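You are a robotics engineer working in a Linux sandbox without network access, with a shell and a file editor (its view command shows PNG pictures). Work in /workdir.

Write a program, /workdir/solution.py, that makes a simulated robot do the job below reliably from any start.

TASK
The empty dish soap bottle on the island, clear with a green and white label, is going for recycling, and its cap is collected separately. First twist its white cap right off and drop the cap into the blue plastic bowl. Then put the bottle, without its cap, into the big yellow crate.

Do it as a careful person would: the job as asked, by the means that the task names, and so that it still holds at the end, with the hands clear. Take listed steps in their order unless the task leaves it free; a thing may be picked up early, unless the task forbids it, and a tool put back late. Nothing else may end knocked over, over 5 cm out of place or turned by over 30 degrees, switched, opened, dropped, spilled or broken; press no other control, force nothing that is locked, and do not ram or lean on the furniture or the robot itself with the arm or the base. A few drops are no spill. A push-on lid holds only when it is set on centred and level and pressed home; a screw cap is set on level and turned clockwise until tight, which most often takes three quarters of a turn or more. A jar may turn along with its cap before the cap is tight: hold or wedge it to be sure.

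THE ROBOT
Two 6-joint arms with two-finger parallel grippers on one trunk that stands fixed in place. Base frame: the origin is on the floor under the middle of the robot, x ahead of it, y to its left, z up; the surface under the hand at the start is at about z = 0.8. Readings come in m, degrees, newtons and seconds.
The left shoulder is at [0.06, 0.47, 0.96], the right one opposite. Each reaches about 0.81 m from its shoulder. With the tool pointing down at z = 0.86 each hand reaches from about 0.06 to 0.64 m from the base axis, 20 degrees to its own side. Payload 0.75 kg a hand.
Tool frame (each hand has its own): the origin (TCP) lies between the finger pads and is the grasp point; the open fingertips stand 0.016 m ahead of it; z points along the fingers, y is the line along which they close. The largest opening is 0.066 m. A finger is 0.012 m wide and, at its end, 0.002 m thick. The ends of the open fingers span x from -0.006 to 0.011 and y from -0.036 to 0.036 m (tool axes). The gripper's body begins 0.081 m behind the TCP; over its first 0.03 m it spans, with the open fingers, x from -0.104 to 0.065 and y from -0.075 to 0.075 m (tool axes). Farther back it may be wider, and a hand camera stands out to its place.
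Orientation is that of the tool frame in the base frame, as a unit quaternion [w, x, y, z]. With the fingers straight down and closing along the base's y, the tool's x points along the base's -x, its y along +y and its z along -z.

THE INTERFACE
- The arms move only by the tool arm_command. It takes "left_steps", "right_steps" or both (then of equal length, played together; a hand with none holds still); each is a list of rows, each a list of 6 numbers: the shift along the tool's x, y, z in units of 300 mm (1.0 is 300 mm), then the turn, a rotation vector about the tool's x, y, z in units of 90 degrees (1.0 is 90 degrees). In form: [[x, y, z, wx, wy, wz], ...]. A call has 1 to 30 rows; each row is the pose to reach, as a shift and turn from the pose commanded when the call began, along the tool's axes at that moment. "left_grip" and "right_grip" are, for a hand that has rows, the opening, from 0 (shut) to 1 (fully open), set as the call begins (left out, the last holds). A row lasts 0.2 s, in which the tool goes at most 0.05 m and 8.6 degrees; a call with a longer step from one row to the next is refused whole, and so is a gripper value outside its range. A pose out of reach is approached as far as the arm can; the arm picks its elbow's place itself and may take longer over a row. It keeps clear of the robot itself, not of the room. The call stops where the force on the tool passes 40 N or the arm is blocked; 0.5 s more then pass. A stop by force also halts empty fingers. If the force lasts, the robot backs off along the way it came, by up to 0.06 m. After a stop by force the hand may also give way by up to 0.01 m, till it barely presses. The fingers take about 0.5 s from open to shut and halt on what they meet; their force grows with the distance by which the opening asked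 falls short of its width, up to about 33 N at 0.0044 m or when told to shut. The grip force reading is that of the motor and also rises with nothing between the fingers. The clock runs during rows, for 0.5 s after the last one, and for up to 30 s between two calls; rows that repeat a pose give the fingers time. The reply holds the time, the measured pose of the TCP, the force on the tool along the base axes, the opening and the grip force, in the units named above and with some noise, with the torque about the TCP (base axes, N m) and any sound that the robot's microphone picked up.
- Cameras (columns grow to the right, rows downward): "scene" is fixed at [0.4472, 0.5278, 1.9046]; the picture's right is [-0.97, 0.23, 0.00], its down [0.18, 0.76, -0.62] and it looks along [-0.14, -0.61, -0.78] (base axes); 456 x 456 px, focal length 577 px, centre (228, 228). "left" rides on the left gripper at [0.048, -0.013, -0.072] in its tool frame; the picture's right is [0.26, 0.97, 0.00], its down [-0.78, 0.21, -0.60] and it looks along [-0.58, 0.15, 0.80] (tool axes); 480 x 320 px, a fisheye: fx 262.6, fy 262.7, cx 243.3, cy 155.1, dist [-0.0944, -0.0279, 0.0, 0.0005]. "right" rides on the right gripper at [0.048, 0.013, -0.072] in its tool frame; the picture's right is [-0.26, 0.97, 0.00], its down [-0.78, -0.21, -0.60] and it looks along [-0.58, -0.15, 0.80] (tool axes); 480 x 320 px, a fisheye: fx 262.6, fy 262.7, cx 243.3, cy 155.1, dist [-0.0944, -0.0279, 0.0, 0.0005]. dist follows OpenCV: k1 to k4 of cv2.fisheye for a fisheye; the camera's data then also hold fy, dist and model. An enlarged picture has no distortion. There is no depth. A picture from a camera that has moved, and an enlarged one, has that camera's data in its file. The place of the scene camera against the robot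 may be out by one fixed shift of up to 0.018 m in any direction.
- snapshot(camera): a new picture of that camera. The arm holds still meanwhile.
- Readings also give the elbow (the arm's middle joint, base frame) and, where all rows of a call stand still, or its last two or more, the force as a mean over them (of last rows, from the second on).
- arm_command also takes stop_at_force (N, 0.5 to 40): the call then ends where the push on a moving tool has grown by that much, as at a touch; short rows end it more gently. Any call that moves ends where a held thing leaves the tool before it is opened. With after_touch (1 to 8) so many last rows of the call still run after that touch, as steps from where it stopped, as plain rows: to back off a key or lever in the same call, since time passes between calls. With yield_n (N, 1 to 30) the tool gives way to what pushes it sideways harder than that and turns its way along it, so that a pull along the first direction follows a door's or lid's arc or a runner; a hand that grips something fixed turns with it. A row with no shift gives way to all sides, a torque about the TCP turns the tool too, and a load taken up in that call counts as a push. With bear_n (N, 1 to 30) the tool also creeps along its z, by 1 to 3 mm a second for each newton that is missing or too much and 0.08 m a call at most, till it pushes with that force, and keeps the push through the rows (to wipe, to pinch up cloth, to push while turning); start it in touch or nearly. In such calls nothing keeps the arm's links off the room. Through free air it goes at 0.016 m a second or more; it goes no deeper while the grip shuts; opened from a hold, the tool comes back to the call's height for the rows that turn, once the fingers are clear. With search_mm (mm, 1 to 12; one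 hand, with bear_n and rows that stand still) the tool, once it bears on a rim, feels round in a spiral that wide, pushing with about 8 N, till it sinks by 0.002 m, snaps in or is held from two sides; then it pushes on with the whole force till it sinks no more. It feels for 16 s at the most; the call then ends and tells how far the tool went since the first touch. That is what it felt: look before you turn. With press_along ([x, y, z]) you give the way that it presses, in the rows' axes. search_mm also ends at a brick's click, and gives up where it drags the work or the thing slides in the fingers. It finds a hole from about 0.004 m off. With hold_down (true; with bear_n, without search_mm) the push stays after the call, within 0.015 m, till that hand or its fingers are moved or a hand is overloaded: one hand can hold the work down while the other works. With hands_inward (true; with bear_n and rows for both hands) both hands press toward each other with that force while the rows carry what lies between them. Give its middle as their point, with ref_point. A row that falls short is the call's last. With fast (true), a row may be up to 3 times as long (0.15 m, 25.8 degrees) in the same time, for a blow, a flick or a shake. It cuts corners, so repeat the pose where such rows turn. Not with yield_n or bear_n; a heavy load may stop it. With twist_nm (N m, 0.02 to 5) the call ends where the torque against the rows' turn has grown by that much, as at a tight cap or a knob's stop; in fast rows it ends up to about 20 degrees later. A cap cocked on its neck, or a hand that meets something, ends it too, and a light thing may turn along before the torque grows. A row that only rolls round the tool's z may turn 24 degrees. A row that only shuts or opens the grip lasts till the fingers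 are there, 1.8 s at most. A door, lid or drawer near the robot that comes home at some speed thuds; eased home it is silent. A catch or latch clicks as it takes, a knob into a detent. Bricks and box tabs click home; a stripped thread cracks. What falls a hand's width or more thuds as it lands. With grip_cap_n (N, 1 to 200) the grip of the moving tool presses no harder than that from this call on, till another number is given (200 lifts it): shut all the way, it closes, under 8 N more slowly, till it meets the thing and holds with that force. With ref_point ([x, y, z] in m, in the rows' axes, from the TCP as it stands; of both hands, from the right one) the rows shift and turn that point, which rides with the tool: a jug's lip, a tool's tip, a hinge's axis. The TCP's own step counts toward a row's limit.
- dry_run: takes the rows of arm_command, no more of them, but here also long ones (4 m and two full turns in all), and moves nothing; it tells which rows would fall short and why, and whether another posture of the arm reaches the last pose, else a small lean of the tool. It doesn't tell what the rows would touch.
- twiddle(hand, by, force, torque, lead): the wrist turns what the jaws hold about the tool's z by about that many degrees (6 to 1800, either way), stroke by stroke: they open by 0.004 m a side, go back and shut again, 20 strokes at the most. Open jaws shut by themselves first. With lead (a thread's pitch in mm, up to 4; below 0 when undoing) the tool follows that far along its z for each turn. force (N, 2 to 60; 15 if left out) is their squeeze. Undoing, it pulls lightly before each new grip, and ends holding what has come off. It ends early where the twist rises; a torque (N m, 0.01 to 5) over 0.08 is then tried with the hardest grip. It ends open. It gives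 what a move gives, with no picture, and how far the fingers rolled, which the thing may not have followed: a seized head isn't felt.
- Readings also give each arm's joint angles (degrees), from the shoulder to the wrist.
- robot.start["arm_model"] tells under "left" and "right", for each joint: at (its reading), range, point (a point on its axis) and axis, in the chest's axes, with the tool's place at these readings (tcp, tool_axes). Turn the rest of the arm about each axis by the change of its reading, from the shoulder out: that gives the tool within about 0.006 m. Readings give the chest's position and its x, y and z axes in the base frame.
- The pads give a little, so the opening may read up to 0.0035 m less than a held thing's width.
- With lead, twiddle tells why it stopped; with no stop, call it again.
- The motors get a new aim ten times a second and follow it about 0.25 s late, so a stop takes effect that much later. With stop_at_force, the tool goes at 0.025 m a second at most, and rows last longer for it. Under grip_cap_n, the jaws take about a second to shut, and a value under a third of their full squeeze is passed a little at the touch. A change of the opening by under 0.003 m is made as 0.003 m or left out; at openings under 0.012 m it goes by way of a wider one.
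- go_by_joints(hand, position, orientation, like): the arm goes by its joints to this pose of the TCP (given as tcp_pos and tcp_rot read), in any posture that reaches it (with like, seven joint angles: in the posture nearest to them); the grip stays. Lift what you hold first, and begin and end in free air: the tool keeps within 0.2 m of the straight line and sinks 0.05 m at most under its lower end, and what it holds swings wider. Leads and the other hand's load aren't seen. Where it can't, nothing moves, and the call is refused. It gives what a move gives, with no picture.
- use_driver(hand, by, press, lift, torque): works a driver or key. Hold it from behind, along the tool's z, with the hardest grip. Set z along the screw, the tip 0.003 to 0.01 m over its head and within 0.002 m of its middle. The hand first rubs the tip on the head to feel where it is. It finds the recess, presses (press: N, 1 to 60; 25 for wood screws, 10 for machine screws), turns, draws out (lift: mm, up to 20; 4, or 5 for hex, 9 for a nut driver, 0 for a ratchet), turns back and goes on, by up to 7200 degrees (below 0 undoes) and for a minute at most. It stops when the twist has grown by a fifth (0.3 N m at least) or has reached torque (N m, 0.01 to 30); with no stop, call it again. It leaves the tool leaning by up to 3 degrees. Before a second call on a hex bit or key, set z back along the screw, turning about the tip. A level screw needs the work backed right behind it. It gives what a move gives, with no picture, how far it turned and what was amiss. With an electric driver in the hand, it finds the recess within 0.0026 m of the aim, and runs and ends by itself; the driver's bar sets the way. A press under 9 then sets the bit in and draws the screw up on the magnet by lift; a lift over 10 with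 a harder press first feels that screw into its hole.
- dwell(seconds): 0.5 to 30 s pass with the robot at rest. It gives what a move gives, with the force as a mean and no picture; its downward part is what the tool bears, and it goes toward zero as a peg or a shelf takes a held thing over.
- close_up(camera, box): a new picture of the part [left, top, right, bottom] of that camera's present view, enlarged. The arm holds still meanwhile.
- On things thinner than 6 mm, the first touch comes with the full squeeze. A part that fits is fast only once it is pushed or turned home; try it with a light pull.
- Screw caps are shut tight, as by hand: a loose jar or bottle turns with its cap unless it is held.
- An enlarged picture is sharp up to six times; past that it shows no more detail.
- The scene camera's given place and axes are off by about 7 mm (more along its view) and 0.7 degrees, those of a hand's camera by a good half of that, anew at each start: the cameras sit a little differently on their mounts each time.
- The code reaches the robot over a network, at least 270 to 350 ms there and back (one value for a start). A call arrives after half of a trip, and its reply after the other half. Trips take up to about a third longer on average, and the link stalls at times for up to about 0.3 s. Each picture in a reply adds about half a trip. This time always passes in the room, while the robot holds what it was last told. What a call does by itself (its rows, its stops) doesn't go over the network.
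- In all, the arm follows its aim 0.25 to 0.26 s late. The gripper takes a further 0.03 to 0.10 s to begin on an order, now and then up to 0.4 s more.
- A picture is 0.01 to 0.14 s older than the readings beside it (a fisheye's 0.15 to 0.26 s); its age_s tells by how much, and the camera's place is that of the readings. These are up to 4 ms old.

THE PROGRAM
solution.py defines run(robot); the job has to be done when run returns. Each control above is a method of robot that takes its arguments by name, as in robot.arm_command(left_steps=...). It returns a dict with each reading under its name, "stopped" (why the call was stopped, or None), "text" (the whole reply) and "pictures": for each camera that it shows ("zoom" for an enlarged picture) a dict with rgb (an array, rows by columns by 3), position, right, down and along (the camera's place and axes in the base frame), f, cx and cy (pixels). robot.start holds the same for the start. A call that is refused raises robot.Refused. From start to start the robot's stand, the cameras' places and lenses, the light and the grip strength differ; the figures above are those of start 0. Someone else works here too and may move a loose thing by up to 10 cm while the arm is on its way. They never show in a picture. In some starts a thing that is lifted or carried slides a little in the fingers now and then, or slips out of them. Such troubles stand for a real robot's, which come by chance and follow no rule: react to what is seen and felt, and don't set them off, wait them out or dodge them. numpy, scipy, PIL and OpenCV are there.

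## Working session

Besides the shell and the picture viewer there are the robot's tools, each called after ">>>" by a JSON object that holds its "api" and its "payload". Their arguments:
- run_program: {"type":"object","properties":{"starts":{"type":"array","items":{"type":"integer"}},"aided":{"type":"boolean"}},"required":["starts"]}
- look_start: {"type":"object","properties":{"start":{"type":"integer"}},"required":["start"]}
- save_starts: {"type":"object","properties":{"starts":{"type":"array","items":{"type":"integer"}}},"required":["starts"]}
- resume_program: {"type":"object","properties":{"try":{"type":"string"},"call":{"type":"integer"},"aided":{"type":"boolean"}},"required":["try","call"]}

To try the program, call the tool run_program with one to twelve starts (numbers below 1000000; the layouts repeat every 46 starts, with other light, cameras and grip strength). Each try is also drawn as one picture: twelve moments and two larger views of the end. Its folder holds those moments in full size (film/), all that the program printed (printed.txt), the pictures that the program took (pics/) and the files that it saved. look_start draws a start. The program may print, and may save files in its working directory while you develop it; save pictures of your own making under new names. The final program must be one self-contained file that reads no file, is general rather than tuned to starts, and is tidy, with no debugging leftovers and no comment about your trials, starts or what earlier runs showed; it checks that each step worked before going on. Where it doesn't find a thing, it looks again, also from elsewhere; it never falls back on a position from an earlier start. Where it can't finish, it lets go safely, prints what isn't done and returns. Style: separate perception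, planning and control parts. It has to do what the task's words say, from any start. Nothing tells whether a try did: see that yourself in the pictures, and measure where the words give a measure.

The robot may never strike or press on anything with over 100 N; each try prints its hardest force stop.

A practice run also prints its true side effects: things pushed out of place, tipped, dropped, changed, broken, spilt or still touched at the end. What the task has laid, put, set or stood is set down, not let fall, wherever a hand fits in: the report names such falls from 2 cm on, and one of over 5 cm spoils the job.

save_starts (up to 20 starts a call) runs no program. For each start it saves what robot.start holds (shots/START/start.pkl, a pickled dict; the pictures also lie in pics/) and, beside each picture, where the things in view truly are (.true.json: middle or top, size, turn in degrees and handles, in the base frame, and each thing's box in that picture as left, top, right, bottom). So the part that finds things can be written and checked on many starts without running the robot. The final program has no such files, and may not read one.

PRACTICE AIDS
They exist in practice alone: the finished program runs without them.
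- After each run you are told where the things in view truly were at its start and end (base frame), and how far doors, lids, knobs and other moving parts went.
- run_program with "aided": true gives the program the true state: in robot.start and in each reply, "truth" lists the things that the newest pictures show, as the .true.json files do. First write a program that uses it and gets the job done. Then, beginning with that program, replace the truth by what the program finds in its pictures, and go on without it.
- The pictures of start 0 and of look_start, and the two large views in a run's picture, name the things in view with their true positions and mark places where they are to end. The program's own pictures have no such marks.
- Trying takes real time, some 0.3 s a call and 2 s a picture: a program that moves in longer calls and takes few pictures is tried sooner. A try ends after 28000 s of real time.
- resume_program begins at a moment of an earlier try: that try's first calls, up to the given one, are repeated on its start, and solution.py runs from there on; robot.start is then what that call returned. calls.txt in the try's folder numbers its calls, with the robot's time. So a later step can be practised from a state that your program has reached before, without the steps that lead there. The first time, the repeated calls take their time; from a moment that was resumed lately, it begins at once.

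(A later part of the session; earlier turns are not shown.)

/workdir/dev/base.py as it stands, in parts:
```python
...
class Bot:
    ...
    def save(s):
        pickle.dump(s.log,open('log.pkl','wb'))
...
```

>>> {"api": "run_program", "payload": {"starts": [151,152,153,154,155,156,157,158,159,160,161,162]}}

```text
start 151: the program ran to its end; ended at 159 s after 95 calls; force stops 0; side effects: none; picture: runs/028_start151/film.png
truly, at the start (base frame, m): dish soap bottle middle [0.37, -0.15, 0.906], turned -90.0 degrees; recycling crate middle [0.4, -0.5, 0.885], turned -90.0 degrees; dish soap bottle cap middle [0.37, -0.15, 1.008], turned -90.0 degrees; coffee mill crank middle [0.642, 0.277, 0.95], turned to 0.0 degrees (shut 0.0, open 360.0)
truly, at the end (base frame, m): dish soap bottle middle [0.383, -0.498, 0.918], turned -140.0 degrees; recycling crate middle [0.4, -0.5, 0.885], turned -90.0 degrees; coffee mill crank middle [0.642, 0.277, 0.95], turned to 0.0 degrees (shut 0.0, open 360.0); squeezed orange peel middle [0.585, -0.415, 0.816], turned -90.0 degrees
truly, parts that move: coffee mill crank turns from 0 (shut) to 360 (open) degrees: 0 at the start, 0 to 0 on the way, 0 at the end; juicer reamer turns from 0 (shut) to 360 (open) degrees: -0 at the start, -0 to -0 on the way, -0 at the end; blender speed dial turns from 0 (shut) to 100 (open) degrees: 0 at the start, 0 to 0 on the way, 0 at the end
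The cap is in the bowl and the bottle is in the crate.

start 152: the program ran to its end; ended at 142 s after 87 calls; force stops 0; side effects: none; picture: runs/028_start152/film.png
truly, at the start (base frame, m): dish soap bottle middle [0.37, -0.1, 0.906], turned -90.0 degrees; recycling crate middle [0.4, -0.45, 0.885], turned -90.0 degrees; dish soap bottle cap middle [0.37, -0.1, 1.008], turned -90.0 degrees; coffee mill crank middle [0.642, 0.328, 0.95], turned to 0.0 degrees (shut 0.0, open 360.0)
truly, at the end (base frame, m): dish soap bottle middle [0.401, -0.446, 0.919], turned -136.0 degrees; recycling crate middle [0.4, -0.45, 0.885], turned -90.0 degrees; coffee mill crank middle [0.642, 0.328, 0.95], turned to 0.0 degrees (shut 0.0, open 360.0); orange half middle [0.605, -0.505, 0.824], turned -90.0 degrees; squeezed orange peel middle [0.585, -0.365, 0.816], turned -90.0 degrees
truly, parts that move: coffee mill crank turns from 0 (shut) to 360 (open) degrees: 0 at the start, 0 to 0 on the way, 0 at the end; juicer arm turns from -70 (shut) to 0 (open) degrees: -70 at the start, -70 to -70 on the way, -70 at the end; juicer reamer turns from 0 (shut) to 360 (open) degrees: -0 at the start, -0 to -0 on the way, -0 at the end; blender speed dial turns from 0 (shut) to 100 (open) degrees: 0 at the start, 0 to 0 on the way, 0 at the end
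The cap is in the bowl and the bottle is in the crate.

start 153: the program ran to its end; ended at 168 s after 98 calls; force stops 0; side effects: none; picture: runs/028_start153/film.png
truly, at the start (base frame, m): dish soap bottle middle [0.37, -0.05, 0.906], turned -90.0 degrees; recycling crate middle [0.4, -0.4, 0.885], turned -90.0 degrees; dish soap bottle cap middle [0.37, -0.05, 1.008], turned -90.0 degrees; coffee mill crank middle [0.642, 0.378, 0.95], turned to 0.0 degrees (shut 0.0, open 360.0); squeezed orange peel middle [0.585, -0.315, 0.816], turned -90.0 degrees
truly, at the end (base frame, m): dish soap bottle middle [0.407, -0.417, 0.919], turned -130.0 degrees; recycling crate middle [0.4, -0.4, 0.885], turned -90.0 degrees; orange half middle [0.605, -0.455, 0.824], turned -90.0 degrees
truly, parts that move: coffee mill crank turns from 0 (shut) to 360 (open) degrees: 0 at the start, 0 to 0 on the way, 0 at the end; juicer arm turns from -70 (shut) to 0 (open) degrees: -70 at the start, -70 to -70 on the way, -70 at the end; blender speed dial turns from 0 (shut) to 100 (open) degrees: 0 at the start, 0 to 0 on the way, 0 at the end; juicer reamer turns from 0 (shut) to 360 (open) degrees: -0 at the start, -0 to -0 on the way, -0 at the end; blender rotor turns from 0 (shut) to 360 (open) degrees: 0 at the start, 0 to 0 on the way, 0 at the end
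The cap is in the bowl and the bottle is in the crate.

start 154: the program ran to its end; ended at 147 s after 87 calls; force stops 0; side effects: none; picture: runs/028_start154/film.png
truly, at the start (base frame, m): dish soap bottle middle [0.37, -0.15, 0.906], turned -90.0 degrees; recycling crate middle [0.4, -0.5, 0.885], turned -90.0 degrees; dish soap bottle cap middle [0.37, -0.15, 1.008], turned -90.0 degrees; squeezed orange peel middle [0.585, -0.415, 0.816], turned -90.0 degrees; coffee mill crank middle [0.642, 0.277, 0.95], turned to 0.0 degrees (shut 0.0, open 360.0); teaspoon middle [0.59, -0.281, 0.802], turned 0.0 degrees
truly, at the end (base frame, m): dish soap bottle middle [0.388, -0.516, 0.919], turned -143.0 degrees; recycling crate middle [0.4, -0.5, 0.885], turned -90.0 degrees; coffee mill crank middle [0.642, 0.277, 0.95], turned to 0.0 degrees (shut 0.0, open 360.0); squeezed orange peel middle [0.585, -0.415, 0.816], turned -90.0 degrees
truly, parts that move: coffee mill crank turns from 0 (shut) to 360 (open) degrees: 0 at the start, 0 to 0 on the way, 0 at the end; juicer reamer turns from 0 (shut) to 360 (open) degrees: -0 at the start, -0 to -0 on the way, -0 at the end
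The cap is in the bowl and the bottle is in the crate.

start 155: the program ran to its end; ended at 147 s after 87 calls; force stops 0; side effects: none; picture: runs/028_start155/film.png
truly, at the start (base frame, m): dish soap bottle middle [0.37, -0.1, 0.906], turned -90.0 degrees; recycling crate middle [0.4, -0.45, 0.885], turned -90.0 degrees; dish soap bottle cap middle [0.37, -0.1, 1.008], turned -90.0 degrees; coffee mill crank middle [0.642, 0.327, 0.95], turned to 0.0 degrees (shut 0.0, open 360.0); squeezed orange peel middle [0.585, -0.365, 0.816], turned -90.0 degrees
truly, at the end (base frame, m): dish soap bottle middle [0.428, -0.461, 0.919], turned -139.0 degrees; recycling crate middle [0.4, -0.45, 0.885], turned -90.0 degrees; coffee mill crank middle [0.642, 0.327, 0.95], turned to 0.0 degrees (shut 0.0, open 360.0); orange half middle [0.605, -0.505, 0.824], turned -90.0 degrees; squeezed orange peel middle [0.585, -0.365, 0.816], turned -90.0 degrees
truly, parts that move: coffee mill crank turns from 0 (shut) to 360 (open) degrees: 0 at the start, 0 to 0 on the way, 0 at the end; juicer arm turns from -70 (shut) to 0 (open) degrees: -70 at the start, -70 to -70 on the way, -70 at the end; juicer reamer turns from 0 (shut) to 360 (open) degrees: -0 at the start, -0 to -0 on the way, -0 at the end; blender speed dial turns from 0 (shut) to 100 (open) degrees: 0 at the start, 0 to 0 on the way, 0 at the end; blender rotor turns from 0 (shut) to 360 (open) degrees: 0 at the start, 0 to 0 on the way, 0 at the end
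The cap is in the bowl and the bottle is in the crate.

start 156: the program ran to its end; ended at 168 s after 94 calls; force stops 0; side effects: none; picture: runs/028_start156/film.png
truly, at the start (base frame, m): dish soap bottle middle [0.37, -0.15, 0.906], turned -90.0 degrees; recycling crate middle [0.4, -0.5, 0.885], turned -90.0 degrees; dish soap bottle cap middle [0.37, -0.15, 1.008], turned -90.0 degrees
truly, at the end (base frame, m): dish soap bottle middle [0.427, -0.507, 0.919], turned -140.0 degrees; recycling crate middle [0.4, -0.5, 0.885], turned -90.0 degrees; coffee mill crank middle [0.642, 0.278, 0.95], turned to 0.0 degrees (shut 0.0, open 360.0); squeezed orange peel middle [0.585, -0.415, 0.816], turned -90.0 degrees
truly, parts that move: coffee mill crank turns from 0 (shut) to 360 (open) degrees: 0 at the start, 0 to 0 on the way, 0 at the end; juicer arm turns from -70 (shut) to 0 (open) degrees: -70 at the start, -70 to -70 on the way, -70 at the end; juicer reamer turns from 0 (shut) to 360 (open) degrees: -0 at the start, -0 to -0 on the way, -0 at the end; blender speed dial turns from 0 (shut) to 100 (open) degrees: 0 at the start, 0 to 0 on the way, 0 at the end; blender rotor turns from 0 (shut) to 360 (open) degrees: 0 at the start, 0 to 0 on the way, 0 at the end
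The cap is in the bowl and the bottle is in the crate.

start 157: the program ran to its end; ended at 143 s after 87 calls; force stops 0; side effects: none; picture: runs/028_start157/film.png
truly, at the start (base frame, m): dish soap bottle middle [0.37, -0.1, 0.906], turned -90.0 degrees; recycling crate middle [0.4, -0.45, 0.885], turned -90.0 degrees; dish soap bottle cap middle [0.37, -0.1, 1.008], turned -90.0 degrees; coffee mill crank middle [0.642, 0.328, 0.95], turned to 0.0 degrees (shut 0.0, open 360.0)
truly, at the end (base frame, m): dish soap bottle middle [0.382, -0.454, 0.919], turned -136.0 degrees; recycling crate middle [0.4, -0.45, 0.885], turned -90.0 degrees; orange half middle [0.605, -0.505, 0.824], turned -90.0 degrees; squeezed orange peel middle [0.585, -0.365, 0.816], turned -90.0 degrees
truly, parts that move: coffee mill crank turns from 0 (shut) to 360 (open) degrees: 0 at the start, 0 to 0 on the way, 0 at the end; juicer reamer turns from 0 (shut) to 360 (open) degrees: -0 at the start, -0 to -0 on the way, -0 at the end
The cap is in the bowl and the bottle is in the crate.

start 158: the program ran to its end; ended at 162 s after 96 calls; force stops 0; side effects: none; picture: runs/028_start158/film.png
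truly, at the start (base frame, m): dish soap bottle middle [0.37, -0.15, 0.906], turned -90.0 degrees; recycling crate middle [0.4, -0.5, 0.885], turned -90.0 degrees; dish soap bottle cap middle [0.37, -0.15, 1.008], turned -90.0 degrees; coffee mill crank middle [0.642, 0.277, 0.95], turned to 0.0 degrees (shut 0.0, open 360.0)
truly, at the end (base frame, m): dish soap bottle middle [0.403, -0.521, 0.918], turned -145.0 degrees; recycling crate middle [0.4, -0.5, 0.885], turned -90.0 degrees; coffee mill crank middle [0.642, 0.277, 0.95], turned to 0.0 degrees (shut 0.0, open 360.0); squeezed orange peel middle [0.585, -0.415, 0.816], turned -90.0 degrees
truly, parts that move: coffee mill crank turns from 0 (shut) to 360 (open) degrees: 0 at the start, 0 to 0 on the way, 0 at the end; blender speed dial turns from 0 (shut) to 100 (open) degrees: 0 at the start, 0 to 0 on the way, 0 at the end; juicer reamer turns from 0 (shut) to 360 (open) degrees: -0 at the start, -0 to -0 on the way, -0 at the end; blender rotor turns from 0 (shut) to 360 (open) degrees: 0 at the start, 0 to 0 on the way, 0 at the end
The cap is in the bowl and the bottle is in the crate.

start 159: the program ran to its end; ended at 146 s after 89 calls; force stops 0; side effects: none; picture: runs/028_start159/film.png
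truly, at the start (base frame, m): dish soap bottle middle [0.37, -0.1, 0.906], turned -90.0 degrees; recycling crate middle [0.4, -0.45, 0.885], turned -90.0 degrees; dish soap bottle cap middle [0.37, -0.1, 1.008], turned -90.0 degrees; coffee mill crank middle [0.642, 0.328, 0.95], turned to 0.0 degrees (shut 0.0, open 360.0)
truly, at the end (base frame, m): dish soap bottle middle [0.4, -0.456, 0.919], turned -134.0 degrees; recycling crate middle [0.4, -0.45, 0.885], turned -90.0 degrees; coffee mill crank middle [0.642, 0.328, 0.95], turned to 0.0 degrees (shut 0.0, open 360.0); orange half middle [0.605, -0.505, 0.824], turned -90.0 degrees; squeezed orange peel middle [0.585, -0.365, 0.816], turned -90.0 degrees
truly, parts that move: coffee mill crank turns from 0 (shut) to 360 (open) degrees: 0 at the start, 0 to 0 on the way, 0 at the end; juicer reamer turns from 0 (shut) to 360 (open) degrees: -0 at the start, -0 to -0 on the way, -0 at the end
The cap is in the bowl and the bottle is in the crate.

start 160: the program ran to its end; ended at 156 s after 89 calls; force stops 0; side effects: none; picture: runs/028_start160/film.png
truly, at the start (base frame, m): dish soap bottle middle [0.37, -0.15, 0.906], turned -90.0 degrees; recycling crate middle [0.4, -0.5, 0.885], turned -90.0 degrees; dish soap bottle cap middle [0.37, -0.15, 1.008], turned -90.0 degrees; coffee mill crank middle [0.642, 0.278, 0.95], turned to 0.0 degrees (shut 0.0, open 360.0)
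truly, at the end (base frame, m): dish soap bottle middle [0.404, -0.489, 0.919], turned -140.0 degrees; recycling crate middle [0.4, -0.5, 0.885], turned -90.0 degrees; coffee mill crank middle [0.642, 0.278, 0.95], turned to 0.0 degrees (shut 0.0, open 360.0); squeezed orange peel middle [0.585, -0.415, 0.816], turned -90.0 degrees
truly, parts that move: coffee mill crank turns from 0 (shut) to 360 (open) degrees: 0 at the start, 0 to 0 on the way, 0 at the end; juicer arm turns from -70 (shut) to 0 (open) degrees: -70 at the start, -70 to -70 on the way, -70 at the end; juicer reamer turns from 0 (shut) to 360 (open) degrees: -0 at the start, -0 to -0 on the way, -0 at the end; blender speed dial turns from 0 (shut) to 100 (open) degrees: 0 at the start, 0 to 0 on the way, 0 at the end
The cap is in the bowl and the bottle is in the crate.

start 161: the program ran to its end; ended at 146 s after 90 calls; force stops 0; side effects: none; picture: runs/028_start161/film.png
truly, at the start (base frame, m): dish soap bottle middle [0.37, -0.1, 0.906], turned -90.0 degrees; recycling crate middle [0.4, -0.45, 0.885], turned -90.0 degrees; dish soap bottle cap middle [0.37, -0.1, 1.008], turned -90.0 degrees; coffee mill crank middle [0.642, 0.328, 0.95], turned to 0.0 degrees (shut 0.0, open 360.0)
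truly, at the end (base frame, m): dish soap bottle middle [0.417, -0.438, 0.919], turned -130.0 degrees; recycling crate middle [0.4, -0.45, 0.885], turned -90.0 degrees; coffee mill crank middle [0.642, 0.328, 0.95], turned to 0.0 degrees (shut 0.0, open 360.0); orange half middle [0.605, -0.505, 0.824], turned -90.0 degrees; squeezed orange peel middle [0.585, -0.365, 0.816], turned -90.0 degrees
truly, parts that move: coffee mill crank turns from 0 (shut) to 360 (open) degrees: 0 at the start, 0 to 0 on the way, 0 at the end; juicer arm turns from -70 (shut) to 0 (open) degrees: -70 at the start, -70 to -70 on the way, -70 at the end; juicer reamer turns from 0 (shut) to 360 (open) degrees: -0 at the start, -0 to -0 on the way, -0 at the end; blender speed dial turns from 0 (shut) to 100 (open) degrees: 0 at the start, 0 to 0 on the way, 0 at the end
The cap is in the bowl and the bottle is in the crate.

start 162: the program ran to its end; ended at 159 s after 91 calls; force stops 0; side effects: none; picture: runs/028_start162/film.png
truly, at the start (base frame, m): dish soap bottle middle [0.37, -0.15, 0.906], turned -90.0 degrees; recycling crate middle [0.4, -0.5, 0.885], turned -90.0 degrees; dish soap bottle cap middle [0.37, -0.15, 1.008], turned -90.0 degrees
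truly, at the end (base frame, m): dish soap bottle middle [0.399, -0.548, 0.919], turned -149.0 degrees; recycling crate middle [0.4, -0.5, 0.885], turned -90.0 degrees; squeezed orange peel middle [0.585, -0.415, 0.816], turned -90.0 degrees
truly, parts that move: coffee mill crank turns from 0 (shut) to 360 (open) degrees: 0 at the start, 0 to 0 on the way, 0 at the end; blender speed dial turns from 0 (shut) to 100 (open) degrees: 0 at the start, 0 to 0 on the way, 0 at the end; juicer reamer turns from 0 (shut) to 360 (open) degrees: -0 at the start, -0 to -0 on the way, -0 at the end; blender rotor turns from 0 (shut) to 360 (open) degrees: 0 at the start, 0 to 0 on the way, 0 at the end
The cap is in the bowl and the bottle is in the crate.
```

```bash
cd /workdir && cat dev/ends.py; python3 dev/ends.py 028; cat runs/028_*/printed.txt | sort | uniq -c; ls runs/028_start151 runs/028_start151/film; head -5 runs/028_start151/calls.txt | cut -c1-200
```

```text
# ends.py PREFIX : last film frames side by side, and a line of each run's logs
import sys,glob,pickle,numpy as np,os
from PIL import Image,ImageDraw
ds=sorted(glob.glob(f'/workdir/runs/{sys.argv[1]}*'),key=lambda d:(d.split('/')[-1][:3],int(d.split('start')[-1])))
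ims=[]
for d in ds:
    im=Image.open(sorted(glob.glob(d+'/film/*'))[-1]).convert('RGB'); w,h=im.size; im=im.crop(((w-h)//2,0,(w+h)//2,h)).resize((340,340),Image.LANCZOS)
    ImageDraw.Draw(im).text((4,4),d.split('_')[-1],fill=(255,0,255)); ims.append(im)
    ps=sorted(glob.glob(d+'/pics/*.png')); z=[i for i,p in enumerate(ps) if 'zoom' in p]
    if len(z)>1 and ('right' in ps[z[1]-2] or 'left' in ps[z[1]-2]):
        a=np.array(Image.open(ps[z[1]-2]).convert('RGB')).astype(int); m=(a[...,2]>1.6*a[...,0]+15); m[200:]=False
        if m.sum()>200:
            y,x=np.median(np.argwhere(m),axis=0); im.paste(Image.fromarray(a.astype('uint8')).crop((x-80,y-80,x+80,y+80)).resize((80,80)),(260,0))
    if os.path.exists(d+'/log.pkl'):
        s,L=pickle.load(open(d+'/log.pkl','rb')); C=[e for e in L if e[0]!='fit']
        R=[o for n,k,o in C if 'left_tcp_pos' in o]
        fm=[max(np.linalg.norm(o[h+'_wrist_force']) for o in R) for h in ('left','right')]
        w=[o['right_gripper_width'] for o in R if o['right_grip_force']>10]
        seq=[]
        for x in w:
            if not seq or abs(x-seq[-1])>.0012: seq.append(x)
        print(d.split('/')[-1],'calls',len(C),'Fmax %.0f %.0f'%tuple(fm),'held',[round(x*1000) for x in seq],open(d+'/printed.txt').read().replace('The cap is in the bowl and the bottle is in the crate.','ok').replace('\n',' ')[:300])
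n=min(4,len(ims)); W=Image.new('RGB',(340*n,340*((len(ims)+n-1)//n)))
for i,im in enumerate(ims): W.paste(im,(340*(i%n),340*(i//n)))
W.save('/workdir/pics/a.png')
     12 The cap is in the bowl and the bottle is in the crate.
runs/028_start151:
calls.txt
film
film.png
pics
printed.txt
solution.py

runs/028_start151/film:
00_0s.png
01_2s.png
02_16s.png
03_36s.png
04_53s.png
05_71s.png
06_83s.png
07_99s.png
08_107s.png
09_122s.png
10_135s.png
11_159s.png
1 0.3 s snapshot
2 0.9 s snapshot
3 2.2 s snapshot
4 2.8 s close_up
5 9.1 s arm_command
```

View /workdir/pics/a.png

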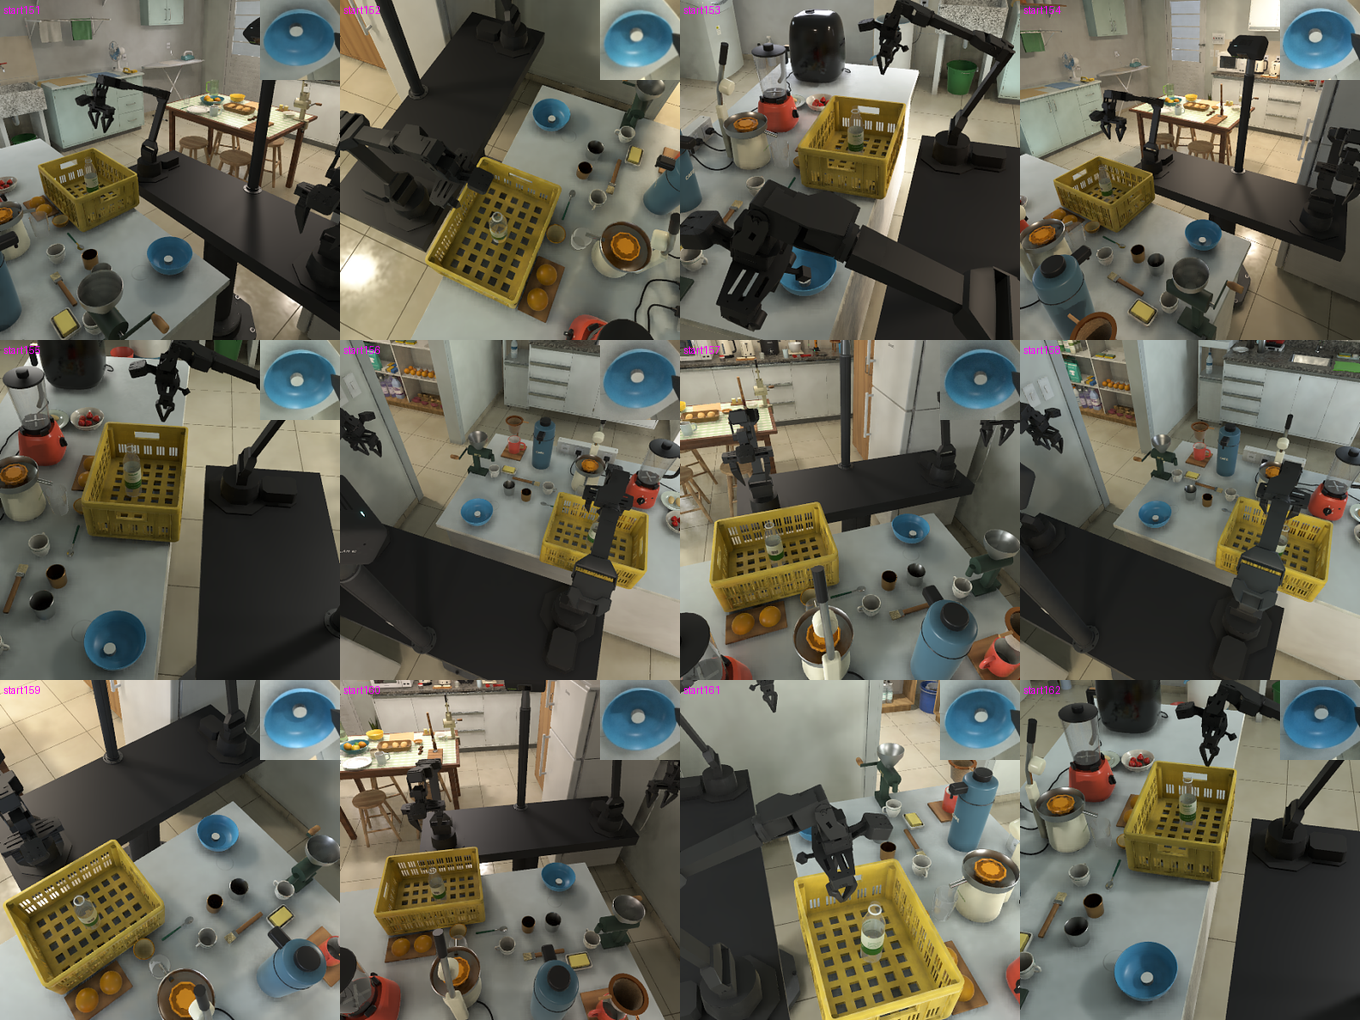

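```bash
cd /workdir && for d in runs/028_*; do echo -n "${d#runs/028_start} "; awk '{c=substr($4,1,1); if($4=="snapshot")c="S"; else if($4=="close_up")c="Z"; else if($4=="go_by_joints")c="J"; else c="."; printf "%s",c}' $d/calls.txt; echo; done; cmp solution.py runs/028_start162/solution.py && echo same file
python3 - <<'E'
import glob
from PIL import Image,ImageDraw
ims=[]
for d in sorted(glob.glob('/workdir/runs/028_*')):
    ps=sorted(glob.glob(d+'/pics/*scene.png'))
    im=Image.open(ps[-1]).convert('RGB').resize((340,340),Image.LANCZOS); ImageDraw.Draw(im).text((4,4),d.split('_')[-1],fill=(255,0,255)); ims.append(im)
W=Image.new('RGB',(1360,1020))
for i,im in enumerate(ims): W.paste(im,(340*(i%4),340*(i//4)))
W.save('/workdir/pics/b.png')
E
```

```text
151 SSSZ.SJS..S..S..S..S..S..S.S.S.........S.S.....J..S.S...S..S.SZS.S..S..S..S....S.............S.
152 SSSZ.SJS..S..S..S..S..S..S......S.S.....J..S.S...S..S.SZS.S..S..S..S....S............S.
153 SSSZ.SJS..S..S..S..S..S..S.......S.S.....J.S.S...S..S.S..S.S.S.S.S.S.S..S..S..S....S............S.
154 SSSZ.SJS..S..S..S..S..S..S......S.S.....J..S.S...S..S.SZS.S..S..S..S....S............S.
155 SSSZ.SJS..S..S..S..S..S..S......S.S.....J..S.S...S..S.SZS.S..S..S..S....S............S.
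156 SSSZ.SJS..S..S..S.S..S..S..S.S.........S.S.....J..S.S...S..S.SZS.S..S..S..S....S............S.
157 SSSZ.SJS..S..S..S..S..S..S......S.S.....J..S.S...S..S.SZS.S..S..S..S....S............S.
158 SSSZZ.SJS..S..S..S..S..S..S.S.S.S.S......S.S.....J..S.S...S..S.SZS.S..S..S..S....S............S.
159 SSSZ.SJS..S..S..S..S..S..S.......S.S.....J..S.S...S..S.SZS.S..S..S..S....S.............S.
160 SSSZ.SJS..S..S..S..S..S..S..S......S.S.....J..S.S...S..S.SZS.S..S..S..S....S...........S.
161 SSSZ.SJS..S..S..S..S..S..S.S........S.S.....J..S.S...S..S.SZS.S..S..S..S....S...........S.
162 SSSZ.SJS..S..S..S..S..S..S........S.S.....J..S.S...S..S.SZS.S..S..S..S....S..............S.
same file
```

View /workdir/pics/b.png

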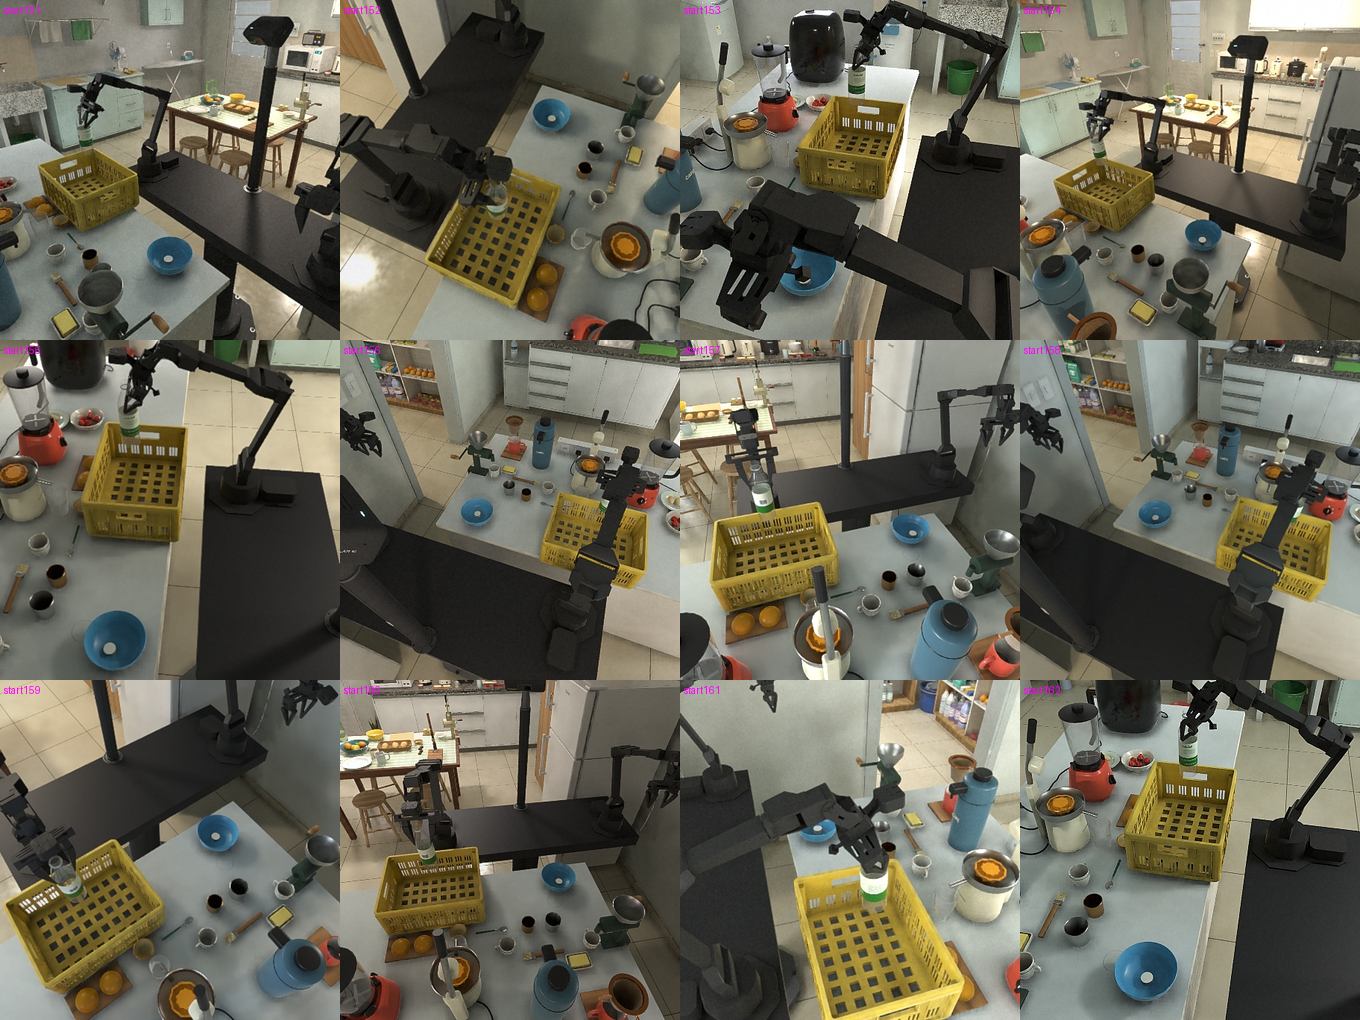

